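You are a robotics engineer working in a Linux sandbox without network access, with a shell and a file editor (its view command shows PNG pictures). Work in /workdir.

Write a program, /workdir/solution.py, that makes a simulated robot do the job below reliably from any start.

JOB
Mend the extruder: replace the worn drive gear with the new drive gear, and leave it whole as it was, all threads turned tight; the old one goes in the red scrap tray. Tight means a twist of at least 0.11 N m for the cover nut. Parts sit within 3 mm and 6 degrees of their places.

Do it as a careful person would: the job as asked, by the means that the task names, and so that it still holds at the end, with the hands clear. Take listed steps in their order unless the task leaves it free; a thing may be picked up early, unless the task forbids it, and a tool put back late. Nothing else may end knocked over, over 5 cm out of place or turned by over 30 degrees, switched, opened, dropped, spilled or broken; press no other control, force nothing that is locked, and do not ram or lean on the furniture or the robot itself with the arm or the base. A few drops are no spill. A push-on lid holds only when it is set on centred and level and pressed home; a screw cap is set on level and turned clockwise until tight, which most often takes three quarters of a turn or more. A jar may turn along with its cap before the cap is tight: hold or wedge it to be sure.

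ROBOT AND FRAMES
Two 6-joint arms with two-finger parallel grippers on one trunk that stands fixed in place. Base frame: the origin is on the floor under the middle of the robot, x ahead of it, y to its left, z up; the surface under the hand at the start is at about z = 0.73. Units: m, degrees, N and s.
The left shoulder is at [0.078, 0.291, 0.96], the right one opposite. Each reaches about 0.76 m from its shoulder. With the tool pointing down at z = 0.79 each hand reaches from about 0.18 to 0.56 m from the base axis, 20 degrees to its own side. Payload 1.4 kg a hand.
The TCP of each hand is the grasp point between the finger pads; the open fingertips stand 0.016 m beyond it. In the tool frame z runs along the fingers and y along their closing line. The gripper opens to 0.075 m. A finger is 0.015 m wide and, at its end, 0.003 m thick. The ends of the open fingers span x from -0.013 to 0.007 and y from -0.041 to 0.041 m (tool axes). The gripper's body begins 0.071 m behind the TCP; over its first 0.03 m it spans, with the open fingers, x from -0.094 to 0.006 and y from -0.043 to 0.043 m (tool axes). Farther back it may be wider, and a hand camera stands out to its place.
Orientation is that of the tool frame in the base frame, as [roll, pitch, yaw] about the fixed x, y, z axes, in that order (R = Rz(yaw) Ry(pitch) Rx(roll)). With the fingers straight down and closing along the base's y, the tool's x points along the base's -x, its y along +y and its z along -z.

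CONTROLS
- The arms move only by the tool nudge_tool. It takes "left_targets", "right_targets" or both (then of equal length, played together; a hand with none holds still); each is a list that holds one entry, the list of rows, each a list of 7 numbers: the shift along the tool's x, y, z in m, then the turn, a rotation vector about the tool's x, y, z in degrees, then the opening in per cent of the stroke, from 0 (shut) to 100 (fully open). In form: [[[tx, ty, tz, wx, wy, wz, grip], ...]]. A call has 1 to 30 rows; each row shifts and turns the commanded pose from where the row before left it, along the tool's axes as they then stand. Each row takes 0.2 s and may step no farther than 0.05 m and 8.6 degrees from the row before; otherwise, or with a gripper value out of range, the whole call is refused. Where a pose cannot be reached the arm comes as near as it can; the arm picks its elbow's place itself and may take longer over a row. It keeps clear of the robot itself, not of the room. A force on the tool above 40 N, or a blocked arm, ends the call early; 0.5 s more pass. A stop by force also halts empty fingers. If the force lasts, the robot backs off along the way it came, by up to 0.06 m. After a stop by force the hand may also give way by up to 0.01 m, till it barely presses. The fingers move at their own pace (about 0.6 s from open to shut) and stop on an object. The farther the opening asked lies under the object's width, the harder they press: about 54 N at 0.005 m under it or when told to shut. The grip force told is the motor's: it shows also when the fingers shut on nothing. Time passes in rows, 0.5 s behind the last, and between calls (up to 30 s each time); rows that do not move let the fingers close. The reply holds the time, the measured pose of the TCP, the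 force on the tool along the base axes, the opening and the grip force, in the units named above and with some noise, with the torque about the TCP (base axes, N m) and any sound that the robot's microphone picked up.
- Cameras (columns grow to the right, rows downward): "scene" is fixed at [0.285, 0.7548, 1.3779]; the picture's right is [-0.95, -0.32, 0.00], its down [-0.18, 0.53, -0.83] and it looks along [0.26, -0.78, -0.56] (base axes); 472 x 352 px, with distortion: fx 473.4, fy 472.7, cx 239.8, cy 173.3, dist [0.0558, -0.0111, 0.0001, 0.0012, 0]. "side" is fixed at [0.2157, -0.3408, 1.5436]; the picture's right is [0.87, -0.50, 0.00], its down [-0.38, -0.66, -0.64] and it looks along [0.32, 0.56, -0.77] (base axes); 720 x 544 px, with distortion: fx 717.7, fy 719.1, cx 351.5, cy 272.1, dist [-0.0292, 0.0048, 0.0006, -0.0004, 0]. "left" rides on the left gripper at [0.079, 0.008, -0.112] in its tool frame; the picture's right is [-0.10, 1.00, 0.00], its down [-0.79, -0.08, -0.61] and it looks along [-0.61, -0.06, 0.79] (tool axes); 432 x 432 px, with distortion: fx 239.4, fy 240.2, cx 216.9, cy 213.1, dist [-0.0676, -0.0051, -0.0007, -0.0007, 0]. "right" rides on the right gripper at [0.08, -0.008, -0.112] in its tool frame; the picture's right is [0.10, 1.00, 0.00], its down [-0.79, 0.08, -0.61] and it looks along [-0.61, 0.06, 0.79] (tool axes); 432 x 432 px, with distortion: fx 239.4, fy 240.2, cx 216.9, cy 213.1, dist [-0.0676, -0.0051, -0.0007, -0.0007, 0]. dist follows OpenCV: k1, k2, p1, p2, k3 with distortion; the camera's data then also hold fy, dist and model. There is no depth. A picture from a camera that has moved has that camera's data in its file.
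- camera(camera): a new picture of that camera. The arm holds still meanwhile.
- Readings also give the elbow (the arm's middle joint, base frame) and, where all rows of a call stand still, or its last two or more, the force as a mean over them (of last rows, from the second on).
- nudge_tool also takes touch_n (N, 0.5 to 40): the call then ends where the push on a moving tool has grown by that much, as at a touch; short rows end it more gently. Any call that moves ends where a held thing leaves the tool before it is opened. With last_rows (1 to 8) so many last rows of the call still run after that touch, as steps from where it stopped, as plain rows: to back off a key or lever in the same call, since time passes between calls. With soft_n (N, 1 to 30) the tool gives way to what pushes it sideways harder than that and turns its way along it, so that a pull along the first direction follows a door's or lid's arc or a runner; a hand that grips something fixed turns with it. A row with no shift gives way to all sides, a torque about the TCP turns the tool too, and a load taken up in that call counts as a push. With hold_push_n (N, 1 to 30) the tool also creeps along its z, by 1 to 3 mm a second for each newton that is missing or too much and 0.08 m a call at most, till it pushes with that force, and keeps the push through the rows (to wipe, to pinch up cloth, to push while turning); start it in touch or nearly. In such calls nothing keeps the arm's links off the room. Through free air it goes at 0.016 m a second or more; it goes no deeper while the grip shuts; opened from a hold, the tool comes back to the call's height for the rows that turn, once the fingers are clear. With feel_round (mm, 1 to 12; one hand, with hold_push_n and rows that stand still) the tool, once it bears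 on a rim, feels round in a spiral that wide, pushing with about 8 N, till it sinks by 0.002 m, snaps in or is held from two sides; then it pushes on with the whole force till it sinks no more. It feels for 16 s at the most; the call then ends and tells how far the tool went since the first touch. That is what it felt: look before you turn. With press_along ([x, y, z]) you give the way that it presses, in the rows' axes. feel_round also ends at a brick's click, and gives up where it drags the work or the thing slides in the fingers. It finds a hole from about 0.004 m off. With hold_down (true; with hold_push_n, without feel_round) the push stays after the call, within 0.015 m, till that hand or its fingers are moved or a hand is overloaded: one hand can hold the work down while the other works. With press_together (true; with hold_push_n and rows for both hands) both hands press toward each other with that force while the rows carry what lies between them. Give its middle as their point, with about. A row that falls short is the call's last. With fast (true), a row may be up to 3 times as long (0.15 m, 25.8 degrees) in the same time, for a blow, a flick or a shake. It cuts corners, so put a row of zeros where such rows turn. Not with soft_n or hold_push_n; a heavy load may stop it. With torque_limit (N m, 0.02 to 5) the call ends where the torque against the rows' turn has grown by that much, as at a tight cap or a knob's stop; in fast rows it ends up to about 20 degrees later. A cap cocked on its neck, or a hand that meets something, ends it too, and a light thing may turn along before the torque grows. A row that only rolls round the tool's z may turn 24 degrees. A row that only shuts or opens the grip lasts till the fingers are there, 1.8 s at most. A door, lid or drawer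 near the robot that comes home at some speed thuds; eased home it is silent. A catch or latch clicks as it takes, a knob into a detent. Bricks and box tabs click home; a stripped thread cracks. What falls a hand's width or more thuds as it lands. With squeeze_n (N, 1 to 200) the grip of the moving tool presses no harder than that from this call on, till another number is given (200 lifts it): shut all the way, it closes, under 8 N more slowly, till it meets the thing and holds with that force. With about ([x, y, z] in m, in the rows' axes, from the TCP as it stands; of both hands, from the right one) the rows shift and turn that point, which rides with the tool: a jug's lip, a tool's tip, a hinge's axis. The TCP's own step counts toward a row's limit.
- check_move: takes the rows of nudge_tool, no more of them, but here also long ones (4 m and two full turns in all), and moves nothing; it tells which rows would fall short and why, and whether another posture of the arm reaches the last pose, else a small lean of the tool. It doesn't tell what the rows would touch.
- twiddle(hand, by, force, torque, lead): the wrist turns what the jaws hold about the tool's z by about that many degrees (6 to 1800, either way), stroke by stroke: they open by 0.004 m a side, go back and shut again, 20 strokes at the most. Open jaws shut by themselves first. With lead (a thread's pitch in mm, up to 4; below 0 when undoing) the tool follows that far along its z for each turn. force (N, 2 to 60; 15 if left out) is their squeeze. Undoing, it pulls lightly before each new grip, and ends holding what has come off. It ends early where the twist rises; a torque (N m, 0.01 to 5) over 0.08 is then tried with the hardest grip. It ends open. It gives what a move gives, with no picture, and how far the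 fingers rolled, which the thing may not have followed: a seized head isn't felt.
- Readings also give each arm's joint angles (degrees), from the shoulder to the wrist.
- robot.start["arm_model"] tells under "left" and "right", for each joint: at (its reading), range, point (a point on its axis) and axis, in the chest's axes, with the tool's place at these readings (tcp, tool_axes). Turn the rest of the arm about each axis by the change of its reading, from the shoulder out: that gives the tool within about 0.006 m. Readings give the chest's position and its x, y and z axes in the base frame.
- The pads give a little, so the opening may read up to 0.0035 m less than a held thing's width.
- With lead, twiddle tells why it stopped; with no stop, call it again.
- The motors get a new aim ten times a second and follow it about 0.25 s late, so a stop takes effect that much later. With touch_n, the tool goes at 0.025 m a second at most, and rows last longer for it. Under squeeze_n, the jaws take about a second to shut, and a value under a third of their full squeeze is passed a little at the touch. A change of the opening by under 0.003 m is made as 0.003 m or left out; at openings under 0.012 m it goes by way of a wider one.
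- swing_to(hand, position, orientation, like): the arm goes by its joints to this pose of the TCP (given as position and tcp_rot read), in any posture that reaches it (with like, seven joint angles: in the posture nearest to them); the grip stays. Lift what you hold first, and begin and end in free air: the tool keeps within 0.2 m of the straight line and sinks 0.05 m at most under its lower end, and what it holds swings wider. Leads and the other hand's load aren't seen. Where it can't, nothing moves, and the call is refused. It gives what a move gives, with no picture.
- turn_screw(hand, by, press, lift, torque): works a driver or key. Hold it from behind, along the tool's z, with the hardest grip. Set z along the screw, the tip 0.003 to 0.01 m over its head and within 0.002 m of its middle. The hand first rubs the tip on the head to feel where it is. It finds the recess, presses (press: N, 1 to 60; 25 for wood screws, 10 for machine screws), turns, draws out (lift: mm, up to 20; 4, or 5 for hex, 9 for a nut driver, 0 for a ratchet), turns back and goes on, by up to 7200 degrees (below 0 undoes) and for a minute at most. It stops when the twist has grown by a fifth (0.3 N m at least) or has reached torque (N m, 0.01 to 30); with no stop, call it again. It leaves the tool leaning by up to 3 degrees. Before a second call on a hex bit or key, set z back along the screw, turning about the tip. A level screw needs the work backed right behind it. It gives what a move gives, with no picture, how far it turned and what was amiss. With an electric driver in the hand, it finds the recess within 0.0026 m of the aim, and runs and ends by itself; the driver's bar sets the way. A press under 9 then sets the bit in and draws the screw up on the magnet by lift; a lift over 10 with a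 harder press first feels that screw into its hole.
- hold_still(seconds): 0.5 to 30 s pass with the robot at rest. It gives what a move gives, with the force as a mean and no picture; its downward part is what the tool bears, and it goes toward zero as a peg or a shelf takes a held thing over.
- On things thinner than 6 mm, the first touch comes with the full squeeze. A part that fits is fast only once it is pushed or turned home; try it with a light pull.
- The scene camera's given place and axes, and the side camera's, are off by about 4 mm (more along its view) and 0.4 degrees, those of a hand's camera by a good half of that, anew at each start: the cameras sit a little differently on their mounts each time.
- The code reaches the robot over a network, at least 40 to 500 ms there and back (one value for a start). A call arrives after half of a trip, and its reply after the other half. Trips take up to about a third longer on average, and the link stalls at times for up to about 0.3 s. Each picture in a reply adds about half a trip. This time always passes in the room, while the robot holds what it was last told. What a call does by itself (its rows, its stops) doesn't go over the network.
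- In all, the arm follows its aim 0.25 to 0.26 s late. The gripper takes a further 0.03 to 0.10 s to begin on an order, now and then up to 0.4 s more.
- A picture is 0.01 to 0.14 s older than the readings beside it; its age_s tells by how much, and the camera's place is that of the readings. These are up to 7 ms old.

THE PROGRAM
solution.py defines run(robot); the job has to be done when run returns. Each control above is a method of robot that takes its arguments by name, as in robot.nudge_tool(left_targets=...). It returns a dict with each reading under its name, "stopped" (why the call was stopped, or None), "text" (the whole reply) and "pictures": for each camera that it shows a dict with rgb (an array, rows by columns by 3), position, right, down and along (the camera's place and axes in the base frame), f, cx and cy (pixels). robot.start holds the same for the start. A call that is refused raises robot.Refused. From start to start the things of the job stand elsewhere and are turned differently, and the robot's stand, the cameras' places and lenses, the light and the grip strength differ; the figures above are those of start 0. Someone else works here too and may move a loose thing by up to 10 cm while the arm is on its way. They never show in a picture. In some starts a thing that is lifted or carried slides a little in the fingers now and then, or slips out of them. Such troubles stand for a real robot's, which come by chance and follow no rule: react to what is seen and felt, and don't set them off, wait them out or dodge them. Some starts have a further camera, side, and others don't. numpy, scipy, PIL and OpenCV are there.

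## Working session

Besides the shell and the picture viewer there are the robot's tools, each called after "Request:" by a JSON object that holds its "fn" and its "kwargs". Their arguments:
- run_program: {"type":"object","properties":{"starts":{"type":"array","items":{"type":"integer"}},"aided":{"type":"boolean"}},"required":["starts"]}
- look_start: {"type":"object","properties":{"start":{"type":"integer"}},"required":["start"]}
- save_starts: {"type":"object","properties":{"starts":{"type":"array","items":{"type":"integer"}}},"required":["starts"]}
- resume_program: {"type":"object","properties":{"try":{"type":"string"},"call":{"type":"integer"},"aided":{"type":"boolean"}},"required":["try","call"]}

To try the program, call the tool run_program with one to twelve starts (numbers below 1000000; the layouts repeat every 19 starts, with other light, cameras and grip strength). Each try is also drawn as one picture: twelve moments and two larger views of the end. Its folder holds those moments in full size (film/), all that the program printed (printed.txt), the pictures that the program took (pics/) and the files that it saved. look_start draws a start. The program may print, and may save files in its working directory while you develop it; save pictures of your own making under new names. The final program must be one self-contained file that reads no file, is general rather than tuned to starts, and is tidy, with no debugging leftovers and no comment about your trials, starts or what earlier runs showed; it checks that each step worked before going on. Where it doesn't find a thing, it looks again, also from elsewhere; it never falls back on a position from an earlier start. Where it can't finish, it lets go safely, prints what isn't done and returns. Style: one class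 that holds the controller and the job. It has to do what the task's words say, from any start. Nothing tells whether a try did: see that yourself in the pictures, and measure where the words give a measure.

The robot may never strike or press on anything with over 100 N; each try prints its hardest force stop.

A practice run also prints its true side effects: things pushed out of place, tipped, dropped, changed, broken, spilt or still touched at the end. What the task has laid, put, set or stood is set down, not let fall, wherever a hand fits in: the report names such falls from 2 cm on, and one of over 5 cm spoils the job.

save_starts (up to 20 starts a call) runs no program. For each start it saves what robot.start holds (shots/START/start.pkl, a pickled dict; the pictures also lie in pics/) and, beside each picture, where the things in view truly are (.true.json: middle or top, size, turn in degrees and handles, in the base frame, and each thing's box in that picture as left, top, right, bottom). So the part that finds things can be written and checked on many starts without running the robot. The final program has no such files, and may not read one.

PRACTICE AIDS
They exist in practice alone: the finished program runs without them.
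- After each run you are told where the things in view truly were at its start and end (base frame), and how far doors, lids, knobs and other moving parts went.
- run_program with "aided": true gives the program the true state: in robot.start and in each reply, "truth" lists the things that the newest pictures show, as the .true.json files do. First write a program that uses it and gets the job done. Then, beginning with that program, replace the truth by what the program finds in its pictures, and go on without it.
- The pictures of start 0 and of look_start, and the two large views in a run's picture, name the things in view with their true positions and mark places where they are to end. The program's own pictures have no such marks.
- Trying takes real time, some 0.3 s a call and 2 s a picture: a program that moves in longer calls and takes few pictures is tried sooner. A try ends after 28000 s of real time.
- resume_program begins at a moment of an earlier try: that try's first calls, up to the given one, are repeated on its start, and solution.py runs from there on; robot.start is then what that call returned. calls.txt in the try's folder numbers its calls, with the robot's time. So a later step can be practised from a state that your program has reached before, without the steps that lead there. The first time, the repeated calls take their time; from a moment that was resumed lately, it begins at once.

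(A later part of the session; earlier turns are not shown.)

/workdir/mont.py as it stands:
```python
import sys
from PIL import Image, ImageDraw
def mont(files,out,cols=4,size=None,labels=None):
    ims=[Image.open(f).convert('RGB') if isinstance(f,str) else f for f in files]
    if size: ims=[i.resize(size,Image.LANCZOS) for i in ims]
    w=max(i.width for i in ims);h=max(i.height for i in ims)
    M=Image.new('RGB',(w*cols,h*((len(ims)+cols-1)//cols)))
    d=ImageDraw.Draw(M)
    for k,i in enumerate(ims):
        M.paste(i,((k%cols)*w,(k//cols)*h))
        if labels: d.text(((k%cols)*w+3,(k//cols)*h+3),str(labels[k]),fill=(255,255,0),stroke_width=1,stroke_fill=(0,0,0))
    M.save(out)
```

```bash
cd /workdir; sed -n 420,800p mender.py
```

```text
        score = peak * np.minimum(slope[:, 1:-1], 60) * np.exp(-(steps[1:-1] / reach) ** 2)
        best = score.argmax(1) + 1
        weight = np.minimum(slope[rows, best], 60) / 60 * (peak.any(1) & (slope[rows, best] > 10))
        slope = np.linalg.norm(profile[:, 4:] ** 2 - profile[:, :-4] ** 2, axis=2)
        best = np.clip(best + np.argmax([slope[rows, best + k] for k in (-1, 0, 1)], 0) - 1, 1, len(steps) - 2)
        a, b, c = (slope[rows, best + k] for k in (-1, 0, 1))
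        across = steps[best] + np.clip(0.25 * (a - c) / np.minimum(a - 2 * b + c, -1e-6), -0.4, 0.4)
        return pixels + normals * across[:, None], weight

    def slide_to_match(self, picture, pose, shapes, things, reach):
        """Shifts a pose across the view by up to reach pixels, to where its outline meets most edges."""
        if 'edges' not in picture:
            image = cv2.GaussianBlur(picture['rgb'].astype(np.float32), (0, 0), 0.8)
            dx, dy = cv2.Sobel(image, cv2.CV_32F, 1, 0) / 4, cv2.Sobel(image, cv2.CV_32F, 0, 1) / 4
            slopes = [np.linalg.norm(dx * np.cos(a) + dy * np.sin(a), axis=2) for a in np.arange(8) * np.pi / 8]
            picture['edges'] = [cv2.GaussianBlur(np.clip(slopes[k] - slopes[k - 4], 0, 40), (0, 0), 1.0) for k in range(8)]
        points, ways = self.visible_edges(pose, shapes, things, 2)
        pixels, normals, inside = self.edges_in_picture(picture, pose, points, ways)
        if not inside.any():
            return pose
        maps = [np.pad(edges, reach, constant_values=8) for edges in picture['edges']]
        kinds = np.round(np.arctan2(normals[inside, 1], normals[inside, 0]) * 8 / np.pi).astype(int) % 8
        score = sum(maps[k][y:y + 2 * reach + 1, x:x + 2 * reach + 1] for (x, y), k in zip(pixels[inside].round().astype(int), kinds))
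        best = np.array(np.unravel_index(score.argmax(), score.shape))[::-1] - reach
        middle = carry(pose, points[inside]).mean(0)
        ray = self.rays(picture, self.project(picture, middle) + best)[0]
        return frame(place=ray * np.linalg.norm(middle) / np.linalg.norm(ray) - middle) @ pose

    def fit(self, picture, pose, shapes, things, freedom, expected=None, reaches=(4, 3, 2, 2, 2), step=1.5):
        """Fits a pose in the camera's frame to the picture's edges. Returns it, and the share of its outline that fits.

        freedom is how far it is likely to lie from the expected pose: mm along its axes, then degrees about them.
        """
        expected = pose if expected is None else expected
        offset = inv(expected) @ pose
        state = np.r_[offset[:3, 3], unturn(offset[:3, :3])]
        stiffness = 1 / np.r_[freedom[:3], np.radians(freedom[3:])] ** 2
        for reach in reaches:
            points, ways = self.visible_edges(pose, shapes, things, step)
            if len(points) < 6:
                return pose, 0.0
            pixels, normals, inside = self.edges_in_picture(picture, pose, points, ways)
            found, weight = self.nearest_edges(picture, pixels, normals, reach)
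            weight, scale = weight * inside, max(0.5, reach * 0.3)

            def misses(x):
                return ((self.project(picture, carry(bump(expected, x), points)) - found) * normals).sum(1)

            for _ in range(3):
                miss = misses(state)
                jacobian = np.array([misses(state + d) - miss for d in np.eye(6) * 1e-5]).T * 1e5
                robust = weight / (1 + (miss / scale) ** 2) ** 2 / scale ** 2
                state = state - np.linalg.solve(jacobian.T @ (jacobian * robust[:, None]) + np.diag(stiffness),
                                                jacobian.T @ (robust * miss) + stiffness * state)
            pose = bump(expected, state)
        return pose, ((np.abs(misses(state)) < 0.8) & (weight > 0)).sum() / max(inside.sum(), 20)

    def fit_part(self, picture, pose, part, things, freedom, expected=None):
        """Like fit; a ribbed part is tried with its ribs turned in several ways."""
        expected = pose if expected is None else expected
        best = self.fit(picture, pose, part.shapes, things, freedom, expected, (3, 2, 2, 2), 1.0)
        if part.shapes[0][0] == 'ribbed':
            for phase in (7.5, 15, -7.5):
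                other = self.fit(picture, pose @ spin(phase), part.shapes, things, freedom, expected, (3, 2, 2, 2), 1.0)
                best = max(best, other, key=lambda result: result[1])
        return best

    def find_mount(self, picture):
        """Where the camera truly sits on the hand, from the outline of the fingers."""
        width = self.last['left_width'] * 1e3
        lines = [(np.array(corners) + [0, width / 2, 0]) * [1, k, 1] for k in (-1, 1) for corners in FINGER_EDGES]
        shapes = [('edge', a, b) for corners in lines for a, b in zip(corners, corners[1:])]
        starts = [self.slide_to_match(picture, up(z) @ inv(self.given_mount), shapes, [], 12) for z in (-4, 0, 4)]
        fits = [self.fit(picture, pose, shapes, [], (10, 10, 10, 0.12, 0.12, 0.12), None, (5, 3, 2, 2), 2) for pose in starts]
        return inv(max(fits, key=lambda result: result[1])[0])

    def snap(self, picture=None):
        """A picture of the hand camera, with its true pose (eye) and what of the hand and its load is in the way."""
        picture = picture or self.robot.camera(camera='left')['pictures']['left']
        picture['joints'] = self.ik(self.camera_pose(picture) @ inv(self.given_mount))
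        picture['eye'] = self.tool(picture['joints']) @ self.mount
        hulls = [ConvexHull(corners).equations for corners in self.finger_corners(self.last['left_width'] * 1e3)]
        picture['hand'] = [(inv(self.mount), [('hull', h[:, :3], h[:, 3]) for h in hulls] + [PALM])]
        picture['load'] = []
        if self.holding:
            self.follow_load(picture, self.holding)
            picture['load'] = [(inv(self.mount) @ self.holding.held, self.holding.shapes[:1])]
        return picture

    def snap_fixed(self, name, picture=None):
        picture = picture or self.robot.camera(camera=name)['pictures'][name]
        picture.update(eye=self.camera_pose(picture), hand=[], load=[])
        return picture

    def overviews(self, point):
        """Pictures of the table round a point: from the hand, at one place after another, then from the fixed cameras."""
        for aside in ((0, 0), (-60, -130), (-60, 130), (-150, 0)):
            way = point[:2] + aside - self.arm.points[0, :2]
            for back in range(0, 241, 40):
                lean = np.degrees(np.arctan2(back + 85, 270)) - 16
                pose = shift(*(point[:2] + aside), TABLE_IN_BASE + 170) @ spin(self.heading(way)) @ shift(-back, 0, 0) @ hand(0, lean)
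                if self.reaches(pose, 30):
                    self.travel(pose, None if self.holding else 75, False)
                    yield self.snap()
                    break
        for name in self.fixed_cameras:
            yield self.snap_fixed(name)

    def follow_load(self, picture, part):
        """Refines where the part sits in the fingers. Along the view one picture tells little, so that is averaged."""
        old = inv(self.mount) @ part.held
        freedom = (3, 1, 3, 2, 3, 1 if part is self.cover else 20)
        new, quality = self.fit_part(picture, old, part, picture['hand'], freedom)
        if quality < 0.55:
            moved = self.slide_to_match(picture, old, part.shapes, picture['hand'], 16)
            new, quality = max((new, quality), self.fit_part(picture, moved, part, picture['hand'], (6, 1.5, 6, 3, 10, freedom[5]), old),
                               key=lambda result: result[1])
        part.quality = quality
        if quality < 0.4:
            return
        middle = part.shapes[0][1]
        ray = carry(old, middle) / np.linalg.norm(carry(old, middle))
        step = carry(new, middle) - carry(old, middle)
        if np.linalg.norm(step - ray * (ray @ step)) > 0.8:
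            part.trust = 0
        part.trust += 1
        part.held = self.mount @ frame(place=-ray * (ray @ step) * (1 - 1 / part.trust)) @ new

    # ------------------------------------------------------------------ finding things

    @staticmethod
    def colour_mask(picture, colour):
        hue, saturation, value = cv2.split(cv2.cvtColor(cv2.GaussianBlur(picture['rgb'].astype(np.float32) / 255, (0, 0), 0.6), cv2.COLOR_RGB2HSV))
        low, high, least = COLOURS[colour]
        return ((hue - low) % 360 < high - low) & (saturation > least) & (value > 0.12)

    def blobs(self, picture, colour, height):
        """Patches of a colour, laid on a level plane: their middle, their area as seen face on, and their pixels."""
        count, labels, stats, middles = cv2.connectedComponentsWithStats(self.colour_mask(picture, colour).astype(np.uint8))
        for k in range(1, count):
            if stats[k, 4] >= 4:
                middle = self.on_plane(picture, middles[k], height)[0]
                depth = carry(inv(picture['eye']), middle)
                area = stats[k, 4] * (depth[2] / picture['f']) ** 2 * depth[2] / np.linalg.norm(depth)
                yield middle, area, np.argwhere(labels == k)[:, ::-1]

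    def in_reach(self, point):
        return np.hypot(*(point[:2] - self.arm.points[0, :2])) < 720 and 150 < point[0] < 650 and point[1] < 550

    def spot_extruder(self, picture):
        """Guesses of the extruder's pose, best first: a blue wheel in the middle of an orange bar."""
        height = TABLE_IN_BASE - TABLE_Z
        orange = self.colour_mask(picture, 'orange').astype(np.float32)
        grid = np.array([(x, y, 5) for x in range(-40, 41, 4) for y in range(-60, 61, 4)], float)
        bar, beside = (np.abs(grid[:, :2]) < (22, 45)).all(1), (np.abs(grid[:, :2]) > (26, 50)).any(1)
        guesses = []
        for middle, area, _ in self.blobs(picture, 'blue', height + 19):
            if 350 < area < 1500 and self.in_reach(middle):
                poses = [shift(*middle[:2], height) @ spin(yaw) for yaw in range(-90, 90, 3)]
                pixels = self.project(picture, np.array([carry(inv(picture['eye']) @ pose, grid) for pose in poses])).astype(np.float32)
                seen = cv2.remap(orange, pixels[..., 0], pixels[..., 1], cv2.INTER_LINEAR)
                scores = seen[:, bar].mean(1) - seen[:, beside].mean(1)
                guesses.append((scores.max(), poses[scores.argmax()]))
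        return [pose for score, pose in sorted(guesses, key=lambda guess: -guess[0]) if score > 0.1]

    def seated(self, pose):
        """The parts that sit on the extruder, as things in the way of the view."""
        return [(pose @ part.seat, [drum(0, 0, 0, 14 + THREAD_LENGTH / 2, 11.5)] if part in self.nuts else part.shapes[:1])
                for part in self.parts if part.place == 'seat']

    def measure_extruder(self, picture, reach, freedom):
        """The extruder's pose in the camera's frame and the fit's quality. The cover has play, so the body counts."""
        expected = inv(picture['eye']) @ self.extruder
        things = picture['hand'] + picture['load']
        body = BODY + self.path_shapes
        if self.cover.place != 'seat':
            shapes = body + [drum(0, 0, -17, -1, 7.4) for part in (self.gear, self.worn) if part.place == 'seat']
            pose = self.slide_to_match(picture, expected, shapes, things, reach)
            return self.fit(picture, pose, shapes, things, freedom, expected)
        pose = self.slide_to_match(picture, expected, COVER + BODY[:1], things + self.seated(expected)[2:], reach)
        pose, quality = self.fit(picture, pose, COVER + BODY[:1], things + self.seated(pose)[2:], freedom, expected)
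        if self.path_shapes:
            pose = self.fit(picture, pose, body, things + self.seated(pose), (0.5, 0.5, 0.03, 0.03, 0.03, 0.5), None, (2.5, 2, 2), 1)[0]
        return pose, quality

    def look(self):
        """Takes a picture, and corrects the tool's pose by where it shows the extruder."""
        for reach, freedom in ((12, (2, 2, 2, 0.7, 0.7, 1)), (30, (10, 10, 10, 2, 2, 4))):
            picture = self.snap()
            pose, quality = self.measure_extruder(picture, reach, freedom)
            if quality > 0.4:
                picture['eye'] = self.extruder @ inv(pose)
                self.rest = np.zeros(6)
                self.rest = gap(picture['eye'] @ inv(self.mount), self.tool(picture['joints']))
                return picture
        raise RuntimeError('the extruder is not where it was')

    def align(self, target, tolerance=0.7, tries=4):
        """Looks and corrects till the tool is at target(). Returns the last picture."""
        for attempt in range(tries):
            picture = self.look()
            error = gap(self.tool(), target())
            if attempt == tries - 1 or np.hypot(*error[:2]) < tolerance and abs(error[2]) < 2.5 * tolerance:
                return picture
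            self.settle(target())

    def floor_at(self, point):
        """The height of the board, or of the table beside it."""
        on_board = (np.abs(carry(inv(self.extruder), point) - BOARD[1]) < BOARD[2])[:2].all()
        return self.extruder[2, 3] + (BOARD_Z if on_board else TABLE_Z)

    def spot_tray(self, picture):
        """Updates the tray's outline on the board. False where it isn't seen."""
        floor = self.extruder[2, 3] + BOARD_Z
        patches = sorted((patch for patch in self.blobs(picture, 'red', floor + 11) if patch[1] > 200 and self.in_reach(patch[0])),
                         key=lambda patch: -patch[1])
        if not patches:
            return False
        pixels = np.vstack([pixels for middle, _, pixels in patches if np.linalg.norm(middle - patches[0][0]) < 90])
        hull = cv2.convexHull(pixels.astype(np.float32))
        rim, foot = (self.on_plane(picture, hull, floor + z)[:, :2].astype(np.float32) for z in (22, 0))
        area, outline = cv2.intersectConvexConvex(cv2.convexHull(rim), cv2.convexHull(foot))
        if not 4500 < area < 11000:
            return False
        middle, size, yaw = cv2.minAreaRect(outline)
        self.tray = SimpleNamespace(pose=shift(*middle, floor) @ spin(yaw), shape=box((0, 0, 11), (*size, 22)))
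        return True

    def spot_part(self, picture, part):
        """Places where patches of the part's colour lie about, nearest to where it was first."""
        size = np.prod(2 * part.shapes[0][2][1:])
        places = []
        for middle, area, _ in self.blobs(picture, part.colour, self.extruder[2, 3] + BOARD_Z + 5):
            point = carry(inv(picture['eye']), middle)[None]
            beside = not self.hidden([(inv(picture['eye']) @ self.extruder, [BULK])], point, 4)[0]
            if 0.2 * size < area < (9 if part is self.cover else 3.5) * size and self.in_reach(middle) and beside:
                places.append((area, shift(*middle[:2], self.floor_at(middle))))
        return [pose for _, pose in sorted(places, key=lambda place: abs(np.log(place[0] / size)))]

    def measure_loose(self, picture, part, reach, lift):
        """Updates the pose of a part that stands free; lift is how well its height is known. False where it isn't there."""
        expected = inv(picture['eye']) @ part.pose
        pose = self.slide_to_match(picture, expected, part.shapes, picture['hand'], reach)
        middle = self.project(picture, carry(pose, part.shapes[0][1]))
        place = self.on_plane(picture, middle, carry(part.pose, part.shapes[0][1])[2])[0]
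        expected = inv(picture['eye']) @ frame(part.pose[:3, :3], (*place[:2], part.pose[2, 3]))
        pose, part.quality = self.fit_part(picture, expected, part, picture['hand'], (10, 10, lift, 0.3, 0.3, 20))
        if part.quality > 0.55:
            part.pose = level(picture['eye'] @ pose)
        return part.quality > 0.55

    # ------------------------------------------------------------------ planning

    def clearance(self, pose, width, but=None):
        """How near the hand and its line of sight come to the things on the table, 15 mm at most."""
        pairs = [(a, b) for corners in self.finger_corners(width) for a, b in zip(corners[:4], corners[4:])] + [(self.mount[:3, 3], np.zeros(3))]
        fingers = np.vstack([np.linspace(a, b, 7) for a, b in pairs])
        cube = np.array([(x, y, z) for x in np.linspace(-1, 1, 5) for y in np.linspace(-1, 1, 5) for z in (-1, 0, 0.76)])
        housings = carry(pose, np.vstack([middle + cube * half for _, middle, half in (PALM, CAMERA)]))
        points = np.vstack([carry(pose, fingers), housings])
        things = [(self.extruder, BULK)] + [(p.pose, p.shapes[0]) for p in self.parts if p.place == 'loose' and p.pose is not None and p is not but]
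        things += [(self.tray.pose, self.tray.shape)] if self.tray and but is not self.tray else []
        least = min(15, housings[:, 2].min() - self.extruder[2, 3] - BOARD_Z)
        for place, (_, middle, half) in things:
            least = min(least, (np.abs(carry(inv(place), points) - middle) - half).max(1).min())
        return least

    def plan_grasp(self, point, width, but=None, yaws=None, leans=(20, 26, 32, 38)):
        """The tool's pose at a grasp point on the table: in reach, clear of the rest, and leaning as little as may be."""
        natural = self.heading(point[:2] - self.arm.points[0, :2])
        yaws = natural + np.arange(-90, 91, 15) if yaws is None else yaws
        options = []
        for lean in leans:
            for yaw in yaws:
                pose = shift(*point) @ hand(yaw, lean)
                room = self.clearance(pose, width, but)
                if room > 1:
                    options.append((abs(lean - leans[0]) + abs((yaw - natural + 180) % 360 - 180) / 15 - 1.5 * room, pose))
        for _, pose in sorted(options, key=lambda option: option[0]):
            if self.reaches(pose, 16) and self.reaches(up(60) @ pose, 10):
                return pose
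        return None

    def stroke_range(self, nut):
        """The widest span of the hand's yaw that the arm reaches at a nut."""
        point = up(nut.hold + 20) @ frame(place=(self.extruder @ nut.seat)[:3, 3])
        low = high = 5 * round(self.heading(point[:2, 3] - self.arm.points[0, :2]) / 5)
        while high - low < 165:
            wider = low - 5 * self.reaches(point @ hand(low - 5), 30), high + 5 * self.reaches(point @ hand(high + 5), 30)
            if wider == (low, high):
                break
            low, high = wider
        if high - low < 60:
            raise RuntimeError(f'the {nut.name} is out of reach')
        return int(low), int(high)

    def seat_yaw(self, part):
        """The hand's yaw for work at a part's seat, in the extruder's frame."""
        for yaw in part.yaws:
            if all(self.reaches(self.extruder @ part.seat @ up(part.hold + z) @ hand(yaw), 14) for z in (0, 50)):
                return yaw
        raise RuntimeError(f'the seat of the {part.name} is out of reach')

    def choose_spots(self, picture):
        """Picks a clear, even spot for each part that comes off. The steel nuts show best on a coloured ground."""
        image = cv2.medianBlur(picture['rgb'], 7).astype(np.float32)
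        disc = np.array([(x, y, 0) for x in np.arange(-1, 1.01, 0.125) for y in np.arange(-1, 1.01, 0.125) if x * x + y * y <= 1])
        things = picture['hand'] + [(inv(picture['eye']) @ self.extruder, [BULK])]
        taken = [(self.extruder[:3, 3], 62)] + [(self.tray.pose[:3, 3], 64)] * bool(self.tray)
        taken += [(place[:3, 3], 30) for place in self.spot_part(picture, self.gear)]
        for part, radius in ((self.cover, 56), (self.nuts[0], 30), (self.nuts[1], 30), (self.wheel, 34)):
            options = []
            for x in range(-220, 41, 15):
                for y in range(-120, 261, 15):
                    point = self.extruder[:3, 3] + (x, y, 0)
                    point[2] = self.floor_at(point)
                    room = min(np.hypot(*(point - other)[:2]) - size - radius for other, size in taken)
                    if room < 0 or any(self.floor_at(point + edge) != point[2] for edge in np.array([(1, 0, 0), (-1, 0, 0), (0, 1, 0), (0, -1, 0)]) * (radius + 10)):
                        continue
                    points = carry(inv(picture['eye']), point + disc * radius)
                    pixels = self.project(picture, points).astype(np.float32)
                    seen = (pixels > 2).all(1) & (pixels < np.array(image.shape[1::-1]) - 3).all(1) & ~self.hidden(things, points, 3)
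                    if seen.mean() > 0.9:
                        colours = cv2.remap(image, pixels[None, :, 0], pixels[None, :, 1], cv2.INTER_LINEAR)[0][seen]
                        usual = np.median(colours, 0)
                        uneven = np.abs(colours - usual).max() / usual.max()
                        grey = max(0, 0.3 - np.ptp(usual) / usual.max()) * (part in self.nuts)
                        options.append((np.hypot(x, y) + 600 * max(0, uneven - 0.25) + 500 * grey - min(room, 15), point))
            for _, point in sorted(options, key=lambda option: option[0]):
                if self.plan_grasp(point + (0, 0, part.hold), part.width + 16, leans=(20,)) is not None:
                    part.spot = point
                    taken.append((point, radius))
                    break
            else:
                raise RuntimeError(f'no free place for the {part.name}')

    # ------------------------------------------------------------------ handling

    def close_on(self, part, pose):
        """Shuts the fingers on a part that stands at pose. False, and open again, where they don't meet it."""
        opening = self.opening
        self.send([part.width - 7])
        if not self.grips(part):
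            self.send([opening])
            return False
        part.held = inv(self.tool()) @ pose
        part.held[1, 3] = 0
        part.place, part.trust, self.holding = 'hand', 0, part
        return True

    def let_go(self, place, opening=14):
        """Opens the fingers where they are, and rises clear."""
        part, self.holding, pose = self.holding, None, self.tool()
        part.place, part.pose, part.grounded = place, level(pose @ part.held), True
        self.send([self.order(pose), part.width + opening] + [self.order(up(z) @ pose) for z in (4, 9, 15, 22, 30)])

    def set_down(self, pose):
        """Lowers the held part from over the tool's pose till the ground bears it."""
        for depth in (3, 7, 11, 15):
            self.glide(up(-depth) @ pose, 2.5)
            if self.tool()[2, 3] - pose[2, 3] + depth > 2.5:
                return
        raise RuntimeError(f'no ground under the {self.holding.name}')

    def upright(self, part, pose, yaw):
        """The tool's pose that puts the held part at pose; a round part is turned to give the hand that yaw."""
        tool = inv(part.held)
        extra = yaw - yaw_of(tool)
        return pose @ spin(180 * round(extra / 180) if part is self.cover else extra) @ tool

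    def park(self, part):
        grasp = self.plan_grasp(part.spot + (0, 0, part.hold), part.width + 16, leans=(20,))
        if grasp is None:
            raise RuntimeError(f'no free place for the {part.name}')
        pose = shift(*part.spot) @ spin(yaw_of(grasp) - yaw_of(inv(part.held))) @ inv(part.held)
        self.travel(up(12) @ pose)
        self.snap()
        self.set_down(pose)
        self.let_go('loose')

    def fetch(self, part):
```

```bash
cd /workdir; sed -n 800,1200p mender.py; cat harness.py build.py tr.sh lg.py
```

```text
    def fetch(self, part):
        """Picks a loose part up."""
        known = part.grounded
        lift = 0.1 if known else 3
        yaws = yaw_of(part.pose) + np.array([-90, 90]) if part is self.cover else None
        grasp = self.plan_grasp(carry(part.pose, (0, 0, part.hold)), part.width + 18, part, yaws)
        if grasp is None:
            raise RuntimeError(f'the {part.name} is out of reach')
        approach = inv(frame(place=part.pose[:3, 3])) @ grasp
        self.travel(up(28) @ grasp, part.width + 18)
        for attempt in range(5):
            if not self.measure_loose(self.snap(), part, 24 if attempt == 0 else 8, lift):
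                raise RuntimeError(f'the {part.name} is not where it was')
            grasp = frame(place=part.pose[:3, 3]) @ approach
            error = gap(self.tool(), grasp)
            if np.hypot(*error[:2]) < 1.5 and abs(error[2]) < 1.5:
                break
            self.settle(grasp)
        if not self.close_on(part, part.pose):
            raise RuntimeError(f'the fingers missed the {part.name}')
        self.holding = None
        if self.measure_loose(self.snap(), part, 5, lift):
            part.held, part.trust = inv(self.tool()) @ part.pose, 3 if known else 1
        self.holding = part

    def grasp_at_seat(self, part, yaw):
        """Brings the open fingers round a part that sits on the extruder."""
        grasp = self.extruder @ part.seat @ up(part.hold) @ hand(yaw)
        self.travel(up(24) @ grasp, part.width + 13)
        self.look()
        self.settle(grasp)
        self.align(lambda: grasp, 1.0)

    def rise_of(self, part):
        """Where the held part is, from its seat."""
        return (inv(self.extruder @ part.seat) @ self.tool() @ part.held)[:3, 3]

    def pull(self, part, height):
        """Draws the held part up lightly. Where it holds fast, and the extruder comes along, it goes back: False."""
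        rest, start, before = self.rest, self.tool(), self.rise_of(part)[2]
        self.glide(up(height) @ start)
        self.look()
        if self.rise_of(part)[2] - before > 0.45 * height:
            return True
        self.rest = rest
        self.glide(start)
        return False

    def stroke(self, nut, start, end, height, squeeze=5.5, **options):
        """Goes back to one yaw with open fingers and turns a nut to the other. Ends with the fingers shut on it."""
        axis = frame(place=(self.extruder @ nut.seat)[:3, 3]) @ up(nut.hold + height)

        def arc(a, b):
            return [self.order(axis @ hand(yaw)) for yaw in np.linspace(a, b, int(np.ceil(abs(b - a) / 22)) + 1)[1:]]

        self.holding, nut.place, now = None, 'seat', yaw_of(self.tool())
        back = [nut.width + 10] + arc(now, start) if abs(now - start) > 10 else []
        done = self.send(back + [nut.width - squeeze] + arc(start, end), **options)
        if not self.grips(nut):
            raise RuntimeError(f'the fingers lost the {nut.name}')
        return done

    def unscrew(self, nut):
        low, high = self.stroke_range(nut)
        self.grasp_at_seat(nut, (low + high) / 2 - yaw_of(self.extruder))
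        heights = np.minimum(np.arange(0, THREAD_TURN + 50, high - low) / THREAD_TURN, 1) * THREAD_LENGTH
        for _ in range(4):
            for k, height in enumerate(heights):
                self.stroke(nut, low, high, height, 5.5 if k else 12)
            self.stroke(nut, low, (low + high) / 2, THREAD_LENGTH)
            self.take_hold(nut, self.extruder @ nut.seat @ up(THREAD_LENGTH))
            if self.pull(nut, 9):
                return
            heights = [THREAD_LENGTH] * 4
        raise RuntimeError(f'the {nut.name} does not come off')

    def take_hold(self, part, pose):
        """Shuts the fingers on a part that sits on the extruder at pose, and learns how it lies in them."""
        if not self.close_on(part, pose):
            raise RuntimeError(f'the fingers missed the {part.name}')
        part.place, self.holding = 'seat', None
        self.look()
        part.held, part.trust = inv(self.tool()) @ pose, 3
        part.place, self.holding = 'hand', part

    def lift_off(self, part):
        """Takes a part off its pin and holds it clear of the extruder."""
        if part in self.nuts:
            self.unscrew(part)
        else:
            self.grasp_at_seat(part, self.seat_yaw(part))
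            self.take_hold(part, self.extruder @ part.seat)
            if part is self.wheel and not any(self.pull(part, height) for height in (16, 20, 20)):
                raise RuntimeError('the feed wheel does not come off')
        clear = part.entry - part.seat[2, 3] + 7 - self.rise_of(part)[2]
        if clear > 2:
            self.glide(up(clear) @ self.tool(), 2.5)

    def insert(self, part, yaw):
        """Sets the held part on its pin. Returns the tool's pose for a given rise of the part over its seat."""
        entry = part.entry - part.seat[2, 3]
        sunk = THREAD_LENGTH if part in self.nuts else entry - 7

        def at(rise):
            return self.upright(part, self.extruder @ part.seat @ up(rise), yaw)

        self.travel(at(entry + 22))
        self.look()
        for attempt in range(6):
            self.settle(at(entry + 5))
            self.align(lambda: at(entry + 5), 0.5)
            self.glide(at(sunk), 1.2, 1.5 if part in self.nuts else 0)
            for search in (False, True):
                if search:
                    angles = np.arange(22) * 0.9
                    radii = np.minimum(angles * 0.5, 1) * (2 + 0.4 * attempt) * np.minimum(1, (angles[-1] - angles) / 8)
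                    self.send([self.order(shift(r * np.cos(a), r * np.sin(a), 0) @ at(entry - 1), 2, 0.5 * (-1) ** k)
                               for k, (a, r) in enumerate(zip(angles, radii))] + self.shaken(at(entry - 1), 2, 4, 0.5))
                picture = self.look()
                place = self.rise_of(part)
                if (np.hypot(*place[:2]) < 1.7 and place[2] < sunk + 1.3) if part in self.nuts else place[2] < entry - 2.5:
                    return at
            ray = carry(self.extruder @ part.seat, place) - picture['eye'][:3, 3]
            correction = ray / ray[2] * np.clip(entry - place[2], -2.5, 2.5) * 0.7
            part.held = inv(self.tool()) @ frame(place=correction) @ self.tool() @ part.held
            part.trust = 6
            self.glide(at(entry + 5))
        raise RuntimeError(f'the {part.name} does not go on its pin')

    def tighten(self, nut, low):
        """Turns on in small steps with the hardest grip. True once the twist reads tight twice running."""
        axis = frame(place=(self.extruder @ nut.seat)[:3, 3])
        self.send([0])
        pose, readings = self.tool(), []
        for yaw in np.arange(6, yaw_of(pose) - low, 6):
            self.send([self.order(axis @ spin(-yaw) @ inv(axis) @ pose)] * 3)
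            readings.append(self.last['left_moment'][2])
            if len(readings) > 1 and min(readings[-2:]) > TIGHT - 0.04 and readings[-1] > TIGHT:
                return True
        return False

    def screw_on(self, nut):
        low, high = self.stroke_range(nut)
        axis, middle = frame(place=(self.extruder @ nut.seat)[:3, 3]), (low + high) / 2
        for _ in range(4):
            self.insert(nut, middle - yaw_of(self.extruder))
            start = self.tool()
            self.send([self.order(axis @ spin(-yaw) @ inv(axis) @ start, 2) for yaw in np.linspace(0, middle - low, 12)])
            self.stroke(nut, high, middle, THREAD_LENGTH - 0.5)
            self.take_hold(nut, self.extruder @ nut.seat @ up(THREAD_LENGTH - 0.4))
            if not self.pull(nut, 6):
                break
        else:
            raise RuntimeError(f'the {nut.name} does not take the thread')
        turned = high - low
        while turned < 1.6 * THREAD_TURN:
            height = max(0, 1 - turned / THREAD_TURN) * THREAD_LENGTH
            free = self.stroke(nut, high, low, height, **({'torque_limit': 0.2} if turned > 0.7 * THREAD_TURN else {}))
            turned += high - yaw_of(self.tool())
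            if not free and self.tighten(nut, low):
                nut.held, self.holding = inv(self.tool()) @ self.extruder @ nut.seat, nut
                return self.let_go('seat', 10)
        raise RuntimeError(f'the {nut.name} does not get tight')

    # ------------------------------------------------------------------ the job

    def calibrate(self, guess):
        """Learns the extruder's pose and the arm's offsets from several views. False where the guess was wrong."""
        self.extruder, views = guess, []
        natural = self.heading(guess[:2, 3] - self.arm.points[0, :2])

        def misses(x):
            extruder = frame(place=x[6:9]) @ guess @ spin(np.degrees(x[9]))
            errors = [gap(self.fk(joints + x[:6]) @ shift(*x[10:]), extruder @ tool) / np.repeat([0.7, 0.014], 3) for joints, tool in views]
            return np.r_[np.ravel(errors), x / np.r_[[0.04] * 6, 20, 20, 4, 0.1, 3, 3, 3]]

        for back, height, yaw, lean in ((30, 110, 0, 10), (0, 65, 0, 20), (15, 60, 75, 20), (15, 60, -75, 20), (60, 60, -20, 26)):
            self.travel(frame(place=self.extruder[:3, 3]) @ spin(natural) @ shift(-back, 0, height) @ hand(yaw, lean), 75)
            picture = self.snap()
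            if not views:
                self.extruder = guess = (self.spot_extruder(picture) or [guess])[0]
            pose, quality = self.measure_extruder(picture, 24, (15, 15, 15, 3, 3, 5))
            if quality > 0.5:
                views.append((picture['joints'], inv(pose) @ inv(self.mount)))
                x = least_squares(misses, np.zeros(13), x_scale=[0.01] * 6 + [1, 1, 1, 0.01, 1, 1, 1]).x
                self.offsets, self.fingers = x[:6], shift(*x[10:])
                self.extruder = frame(place=x[6:9]) @ guess @ spin(np.degrees(x[9]))
            elif not views and not back:
                return False
        return len(views) > 2

    def survey(self, _):
        """Finds the extruder and the tray, and picks spots for the parts."""
        self.park_right_arm()
        first = [self.snap_fixed(name, self.robot.start['pictures'][name]) for name in self.fixed_cameras]
        pictures = chain(first, self.overviews(self.read()[:3, 3] + (150, 0, 0)))
        if not any(self.calibrate(guess) for picture in pictures for guess in self.spot_extruder(picture)[:1]):
            raise RuntimeError('the extruder is not to be found')
        if not any(self.spot_tray(picture) for picture in chain(first, self.overviews(self.extruder[:3, 3]))):
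            raise RuntimeError('the scrap tray is not to be found')
        self.gear.pose = next((place for picture in first for place in self.spot_part(picture, self.gear)), None)
        self.choose_spots(next(self.overviews(self.extruder[:3, 3] + (-130, 70, 0))))

    def take_off(self, part):
        self.lift_off(part)
        self.park(part)

    def scrap(self, part):
        self.travel(self.extruder @ up(50) @ hand(self.seat_yaw(part) / 2), 75)
        picture, fits = self.snap(), []
        for half_turn in (np.eye(4), spin(180)):
            self.path_shapes = [(kind, carry(half_turn, middle), half) for kind, middle, half in FILAMENT_PATH]
            fits.append((self.measure_extruder(picture, 14, (3, 3, 3, 1, 1, 2))[1], self.path_shapes))
        self.path_shapes = max(fits, key=lambda fit: fit[0])[1]
        self.lift_off(part)
        for height in (55, 25):
            pose = self.plan_drop(part)
            self.travel(up(height) @ pose)
            self.spot_tray(self.snap())
        pose = self.plan_drop(part)
        self.settle(up(10) @ pose)
        self.set_down(pose)
        self.let_go('tray', 8)

    def plan_drop(self, part):
        """The tool's pose for setting the held part down in the tray, on the tray's near side."""
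        slack = np.maximum(self.tray.shape[2][:2] - 33, 0)
        near = np.clip(carry(inv(self.tray.pose), self.arm.points[0])[:2], -slack, slack)
        pose = self.plan_grasp(carry(self.tray.pose, (*near, 4 + part.hold)), part.width + 8, self.tray, leans=(20, 25, 30, 35, 40, 45))
        if pose is None:
            raise RuntimeError('the tray is out of reach')
        return pose

    def put_on(self, part):
        self.fetch(part)
        if part in self.nuts:
            return self.screw_on(part)
        at = self.insert(part, self.seat_yaw(part))
        if part is self.wheel:
            pose = self.tool()
            self.send([self.order(pose, push) for push in np.r_[np.linspace(2, 28, 14), 28, 28]])
            pose = self.tool()
            self.send([self.order(pose, push) for push in np.linspace(28, 0, 6)])
        else:
            self.glide(at(0), 2, 1.5)
        self.look()
        if self.rise_of(part)[2] > 2:
            raise RuntimeError(f'the {part.name} is not home')
        self.let_go('seat', 10)

    def run(self):
        try:
            while self.steps:
                name, part = self.steps[0]
                getattr(self, name)(part)
                self.steps.pop(0)
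            self.travel(self.extruder @ shift(-60, 0, 110) @ hand(0), 75)
            print('The extruder is mended.')
        except (RuntimeError, LookupError, self.robot.Refused) as trouble:
            print(f'Stopped: {trouble}. Not done:', '; '.join(f"{name} {part.name if part else ''}" for name, part in self.steps))


def run(robot):
    ExtruderRepair(robot).run()
"development harness: tracing, logging, checkpoints"
import pickle,os,sys,time,traceback
import numpy as np
import mender
from mender import *
np.set_printoptions(precision=1,suppress=True,linewidth=220)
class Tap:
    def __init__(s,robot): s.r=robot;s.n=0;s.start=robot.start;s.Refused=robot.Refused;s.f=open('log.pkl','wb');s.truth={};s.pending=None
    def flush(s):
        if s.pending:
            n,k,kw,r=s.pending
            r=dict(r);r['pictures']={c:{a:b for a,b in p.items() if a!='edges'} for c,p in r.get('pictures',{}).items()}
            pickle.dump((n,k,kw,r),s.f);s.f.flush();s.pending=None
    def __getattr__(s,k):
        f=getattr(s.r,k)
        def g(**kw):
            s.flush();r=f(**kw);s.n+=1;s.pending=(s.n,k,kw,r)
            if k=='camera': s.truth=r.get('truth') or []
            odd=[l for l in r['text'].split('\n') if l and not l.startswith(('left_','right_','chest','clock','left joints','right joints','truth'))]
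            if k!='camera' and (odd or r['stopped']): print('      !',s.n,r['stopped'],' | '.join(odd)[:300])
            return r
        return g
def short(j,x):
    if isinstance(x,SimpleNamespace): return getattr(x,'name','tray')
    if isinstance(x,dict): return 'pic'
    if isinstance(x,np.ndarray) and x.shape==(4,4):
        T=x if j.extruder is None or x[2,3]<400 else inv(j.extruder)@x
        return '<%.1f %.1f %.1f y%.0f t%.0f>'%(*T[:3,3],yaw_of(T),min(tilt_of(T),180-tilt_of(T)))
    if isinstance(x,(tuple,list)): return '('+','.join(short(j,y) for y in x[:6])+')'
    if isinstance(x,(float,np.floating)): return '%.2f'%x
    if callable(x): return 'fn'
    return str(x)
DEPTH=[0]
def state(j):
    r=j.last;s=short(j,j.tool())+' w%.1f g%.0f'%(r['left_width']*1e3,r['left_gripper_force'])+' F'+str(np.array(r['left_ft_force']))+' Mz%.2f'%r['left_moment'][2]
    if j.holding:
        p=j.holding;s+=' part'+short(j,j.tool()@p.held)+' held'+str(p.held[:3,3])+' q%.2f'%p.quality
    return s
NAMES={'feed wheel':'feed wheel','cover':'extruder cover','worn gear':'worn drive gear','new gear':'new drive gear'}
def true_of(j,part):
    T=j.robot.truth;body=[t for t in T if t['name']=='extruder body']
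    c=[t for t in T if t['name']==NAMES.get(part.name,'cover nut') and 'centre' in t]
    if not c: return ''
    me=(j.tool()@part.held if part.place=='hand' else part.pose if part.pose is not None else np.eye(4))[:3,3]
    t=min(c,key=lambda t:np.linalg.norm(np.array(t['centre'])*1e3-me))
    return ' TRUE %s y%.0f t%.0f'%(np.array(t['centre'])*1e3,t['yaw'],t['tilt'])+(' body %s t%.0f'%(np.array(body[0]['centre'])*1e3,body[0]['tilt']) if body else '')
def trace(cls,name,enter=False,extra=None):
    f=getattr(cls,name)
    def g(j,*a,**k):
        head=lambda:'%4d %4.0f '%(j.robot.n,j.last['clock'])+' '*DEPTH[0]+name+'('+','.join(short(j,x) for x in a if not isinstance(x,list))+')'
        if enter: print(head())
        DEPTH[0]+=1
        try: r=f(j,*a,**k)
        finally: DEPTH[0]-=1
        if not enter or r is not None and not callable(r): print(head(),'->',short(j,r) if r is not None else '',extra(j,a,r) if extra else '')
        return r
    setattr(cls,name,g)
def mark(j,name):
    st={k:v for k,v in j.__dict__.items() if k!='robot'};st['_n']=j.robot.n;pickle.dump(st,open(f'ck_{j.robot.n}.pkl','wb'));print('MARK',name,'call',j.robot.n)
def checkpoint(cls,name):
    f=getattr(cls,name)
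    def g(j,part,*a):
        mark(j,name+' '+short(j,part));return f(j,part,*a)
    setattr(cls,name,g)
def note(j,a,r):
    p=a[0];p.setdefault('fits',[]).append(('extruder',r,j.path_shapes,[(q.name,q.place) for q in j.parts]));return ''
def note_load(j,a,r):
    a[0].setdefault('fits',[]).append(('load',inv(j.mount)@a[1].held,a[1].shapes,a[1].quality));return 'held'+str(a[1].held[:3,3])+' raw'+str((j.mount@[f for f in a[0]['fits'] if f[0]=='raw'][-1][1])[:3,3])+' q%.2f'%a[1].quality
def note_loose(j,a,r):
    a[0].setdefault('fits',[]).append(('loose',inv(a[0]['eye'])@a[1].pose,a[1].shapes,a[1].quality));return str(a[1].pose[:3,3])+short(j,a[1].pose)+' q%.2f'%a[1].quality+true_of(j,a[1])
def note_fit(f):
    def g(j,picture,*a,**k):
        r=f(j,picture,*a,**k);picture.setdefault('fits',[]).append(('raw',r[0],a[1].shapes,r[1]));return r
    return g
def instrument(X):
    X.fit_part=note_fit(X.fit_part)
    S=lambda j,a,r:state(j)
    for n in('survey','take_off','scrap','put_on','calibrate','park','fetch','unscrew','lift_off','insert','screw_on','tighten','pull','set_down','let_go','grasp_at_seat','find','inspect','stand_up','recover','check','press_home'):
        if hasattr(X,n): trace(X,n,True)
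    for n in('travel','settle','glide','stroke','close_on'): trace(X,n,extra=S)
    trace(X,'look',extra=lambda j,a,r:state(j)+' rest'+str(j.rest*[1,1,1,57.3,57.3,57.3])+(true_of(j,j.holding) if j.holding else ''))
    trace(X,'measure_extruder',extra=note);trace(X,'follow_load',extra=note_load);trace(X,'measure_loose',extra=note_loose)
    trace(X,'spot_tray',extra=lambda j,a,r:(str(j.tray.pose[:3,3])+str(j.tray.shape[2]*2)) if j.tray else '')
    for n in('spot_extruder','spot_part','stroke_range'): trace(X,n)
    trace(X,'choose_spots',extra=lambda j,a,r:str([p.spot for p in j.parts])+' E'+str(j.extruder[:3,3])+' off'+str(np.degrees(j.offsets))+str(j.fingers[:3,3]))
    for n in('take_off','scrap','put_on'): checkpoint(X,n)
def go(robot,resume=None,main=None):
    X=ExtruderRepair;instrument(X);t=Tap(robot)
    if resume is None: j=X(t);print('mount',gap(j.mount,j.given_mount)*[1,1,1,57.3,57.3,57.3])
    else:
        j=X.__new__(X);st=pickle.load(open('/workdir/runs/'+resume,'rb'));j.__dict__.update(st);j.robot=t;t.n=st['_n']
    try: (main or X.run)(j)
    except Exception: traceback.print_exc(file=sys.stdout)
    t.flush();print('cpu',time.process_time(),'clock',j.last['clock'])
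"build.py [resume checkpoint] [main file]: solution.py = mender + harness"
import sys
m=open('/workdir/mender.py').read();h=open('/workdir/harness.py').read()
m=m[:m.index('\ndef run(robot):')]
h=h.replace('import mender\n','').replace('from mender import *\n','')
ck=repr(sys.argv[1]) if len(sys.argv)>1 and sys.argv[1]!='-' else 'None'
main=open(sys.argv[2]).read() if len(sys.argv)>2 else 'main=None\n'
open('/workdir/solution.py','w').write(m+'\n'+h+'\n'+main+f'\ndef run(robot):\n    go(robot,{ck},main)\n')
#!/bin/bash
# tr.sh run from to
awk -v a=${2:-0} -v b=${3:-99999} '{n=($1=="!")?$2:($1=="MARK")?$NF:$1; if(n+0>=a&&n+0<=b)print}' /workdir/runs/$1/printed.txt | grep -v 'measure_extruder(pic,12.*,0\.[5-9].) *$' | awk '{if($3~/^travel/&&p~/settle/){print}else{if(p!="")print p; if($3~/^settle/){p=$0;next}else print}; p=""}' | cut -c1-${W:-215} | sed 's/  */ /g'
import pickle,glob,numpy as np,cv2
from types import SimpleNamespace
from mender import *
from PIL import Image,ImageDraw
from mont import mont
np.set_printoptions(precision=2,suppress=True,linewidth=200)
def log(run):
    f=open(f'/workdir/runs/{run}/log.pkl','rb');out=[]
    while True:
        try: out.append(pickle.load(f))
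        except EOFError: return out
def ck(run,n=None):
    fs=sorted(glob.glob(f'/workdir/runs/{run}/ck_*.pkl'),key=lambda f:int(f.split('_')[-1][:-4]))
    f=fs[0] if n is None else [f for f in fs if int(f.split('_')[-1][:-4])<=n][-1]
    j=ExtruderRepair.__new__(ExtruderRepair);j.__dict__.update(pickle.load(open(f,'rb')));return j
def pics(run,cam='left'):
    out=[]
    for n,k,kw,r in log(run):
        if k=='camera' and kw['camera']==cam:
            p=r['pictures'][cam];p['n']=n;p['truth']=r.get('truth');p['reply']=r;out.append(p)
    return out
def draw(j,p,items,half=(55,45),z=5,gamma=.75,c=None):
    "items: (pose in camera,shapes,colour)"
    U=[]
    for T,sh,col in items:
        P,D=j.visible_edges(T,sh,p['hand'],1.0);U.append((j.project(p,carry(T,P)),col))
    if c is None: c=np.median(U[0][0],0) if len(U[0][0]) else (216,190)
    crop=[int(c[0]-half[0]),int(c[1]-half[1]),int(c[0]+half[0]),int(c[1]+half[1])]
    im=Image.fromarray((255*(p['rgb']/255.)**gamma).astype(np.uint8)).crop(crop);im=im.resize((int(im.width*z),int(im.height*z)),Image.BICUBIC);d=ImageDraw.Draw(im)
    for u,col in U:
        for x,y in (u+.5-crop[:2])*z: d.ellipse([x-.7,y-.7,x+.7,y+.7],fill=col)
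    return im.rotate(180)
def overlay(j,p,**k):
    items=[]
    for f in p.get('fits',[]):
        if f[0] in('load','loose'): items.insert(0,(f[1],f[2],'lime'))
    e=[f for f in p.get('fits',[]) if f[0]=='extruder']
    if e:
        pl=dict(e[-1][3]);items.append((e[-1][1][0],COVER+BODY[:1] if pl['cover']=='seat' else BODY+e[-1][2],'cyan'))
    return draw(j,p,items,**k) if items else Image.fromarray(p['rgb']).rotate(180)
```

```bash
cd /workdir; ls runs | tail -8; ls runs/026_start0; python3 build.py 026_start0/ck_135.pkl; nproc; free -g
```

```text
022_start0
023_start0
024_start0
025_start0
025_start1
026_start0
026_start2
027_start2
calls.txt
ck_114.pkl
ck_13.pkl
ck_135.pkl
ck_25.pkl
ck_52.pkl
ck_80.pkl
ck_96.pkl
film
film.png
log.pkl
pics
printed.txt
solution.py
2
               total        used        free      shared  buff/cache   available
Mem:               3           0           3           0           0           3
Swap:              0           0           0
```

Request:
{"fn": "resume_program", "kwargs": {"try": "026_start0", "call": 135, "aided": true}}

```text
start 0: the program ran to its end; ended at 790 s after 130 calls; force stops 0; side effects: none; picture: runs/028_start0/film.png
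truly, at the start (base frame, m): new drive gear middle [0.47, -0.035, 0.747], turned -105.0 degrees; extruder cover middle [0.525, 0.13, 0.804], turned -90.0 degrees; cover nut middle [0.525, 0.165, 0.815], turned -90.0 degrees; cover nut middle [0.525, 0.095, 0.815], turned -90.0 degrees; feed wheel middle [0.525, 0.13, 0.819], turned -90.0 degrees; red scrap tray top [0.577, -0.01, 0.743], turned 153.0 degrees; extruder body middle [0.525, 0.13, 0.78], turned -90.0 degrees; printer repair board middle [0.535, 0.13, 0.741], turned -90.0 degrees; scrap tray middle [0.577, -0.01, 0.75], turned 153.0 degrees
truly, at the end (base frame, m): new drive gear middle [0.525, 0.13, 0.791], turned -161.0 degrees; extruder cover middle [0.526, 0.13, 0.804], turned -90.0 degrees; cover nut middle [0.525, 0.165, 0.815], turned -95.0 degrees; cover nut middle [0.525, 0.095, 0.815], turned -41.0 degrees; feed wheel middle [0.287, -0.016, 0.736], turned -78.0 degrees; worn drive gear middle [0.588, 0.0, 0.751], turned -13.0 degrees; red scrap tray top [0.577, -0.01, 0.743], turned 152.0 degrees; extruder body middle [0.525, 0.13, 0.78], turned -90.0 degrees; printer repair board middle [0.535, 0.13, 0.741], turned -90.0 degrees; scrap tray middle [0.577, -0.01, 0.75], turned 152.0 degrees; yellow bench cloth middle [0.606, -0.333, 0.749], its own corners [[0.542, -0.266, 0.739], [0.591, -0.337, 0.73], [0.579, -0.379, 0.742], [0.66, -0.262, 0.731]], 25% lying open; extruder leaflet middle [0.806, 0.156, 0.863], turned -94.0 degrees
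y-105 t20> w21.1 g33 F[-4.4  1.3 -0.5] Mz0.04
 244  707   stroke(cover nut 2,55,-105,3.81) -> True <-8.4 -35.7 26.7 y-105 t21> w20.8 g37 F[-3.5 -0.2  0.3] Mz0.03
 245  713   stroke(cover nut 2,55,-105,3.47) -> True <-2.8 -35.2 34.6 y-105 t21> w21.2 g32 F[ 3.7 -1.1  0.4] Mz0.04
 246  718   stroke(cover nut 2,55,-105,3.13) -> True <-7.3 -34.4 26.0 y-105 t21> w21.5 g42 F[ 3.2 -3.3  0.6] Mz0.02
 247  724   stroke(cover nut 2,55,-105,2.79) -> True <-1.5 -38.9 34.9 y-105 t22> w21.4 g32 F[ 3.3 -3.3  3.5] Mz0.03
 248  730   stroke(cover nut 2,55,-105,2.44) -> True <-0.6 -36.3 35.1 y-105 t21> w21.2 g32 F[ 1.9 -3.   3. ] Mz0.03
 249  735   stroke(cover nut 2,55,-105,2.10) -> True <-5.7 -30.0 25.4 y-105 t20> w21.1 g32 F[-1.6 -0.3  1.5] Mz0.04
 250  740   stroke(cover nut 2,55,-105,1.76) -> True <-0.4 -33.4 35.6 y-105 t21> w21.1 g32 F[ 3.1 -3.8  2.1] Mz0.02
 251  746   stroke(cover nut 2,55,-105,1.42) -> True <-3.7 -32.0 31.0 y-105 t20> w21.2 g32 F[ 3.6 -2.2  1.2] Mz0.06
 252  751   stroke(cover nut 2,55,-105,1.08) -> True <-7.4 -31.2 25.0 y-105 t20> w21.1 g33 F[-3.5  0.9 -0.4] Mz0.03
 253  756   stroke(cover nut 2,55,-105,0.73) -> True <-3.9 -33.2 29.4 y-105 t20> w21.1 g33 F[-3.5  0.8  0.9] Mz0.09
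 254  762   stroke(cover nut 2,55,-105,0.39) -> True <0.1 -33.7 34.3 y-105 t20> w21.1 g32 F[ 3.4 -2.7  3. ] Mz0.01
 255  767   stroke(cover nut 2,55,-105,0.05) -> True <-1.5 -33.8 32.2 y-105 t20> w21.1 g32 F[ 3.5 -3.   0.8] Mz0.03
      ! 256 stopped in row 14 (left hand): the torque grew by the amount asked; the commanded pose is now the measured one stopped in row 14 (left hand): the torque grew by the amount asked; the commanded pose is now the measured one
 256  771   stroke(cover nut 2,55,-105,0.00) -> False <0.0 -35.9 32.4 y-2 t21> w21.1 g33 F[ 4.1 -0.8 -0.1] Mz-0.14
 256  771   tighten(cover nut 2,-105)
 262  780   tighten(cover nut 2,-105) -> True 
 262  780   let_go(seat,10)
MARK put_on feed wheel call 263
 263  782 put_on(feed wheel)
 263  782  fetch(feed wheel)
 264  789    settle(<-161.6 -87.7 -22.9 y-40 t20>) ->  <-160.0 -88.8 -22.4 y-40 t20> w47.9 g0 F[-0.8 -0.3 -0.1] Mz0.01
 264  789   travel(<-161.6 -87.7 -22.9 y-40 t20>,48.00) ->  <-160.0 -88.8 -22.4 y-40 t20> w47.9 g0 F[-0.8 -0.3 -0.1] Mz0.01
 265  789   measure_loose(pic,feed wheel,24,0.10) -> False [371.8  37.5 736.4]<-158.9 -90.0 -70.4 y14 t0> q0.20 TRUE [287. -16. 736.] y-78 t0 body [525. 130. 780.] t0
Stopped: the feed wheel is not where it was. Not done: put_on feed wheel
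cpu 8.452233565 clock 788.9
```

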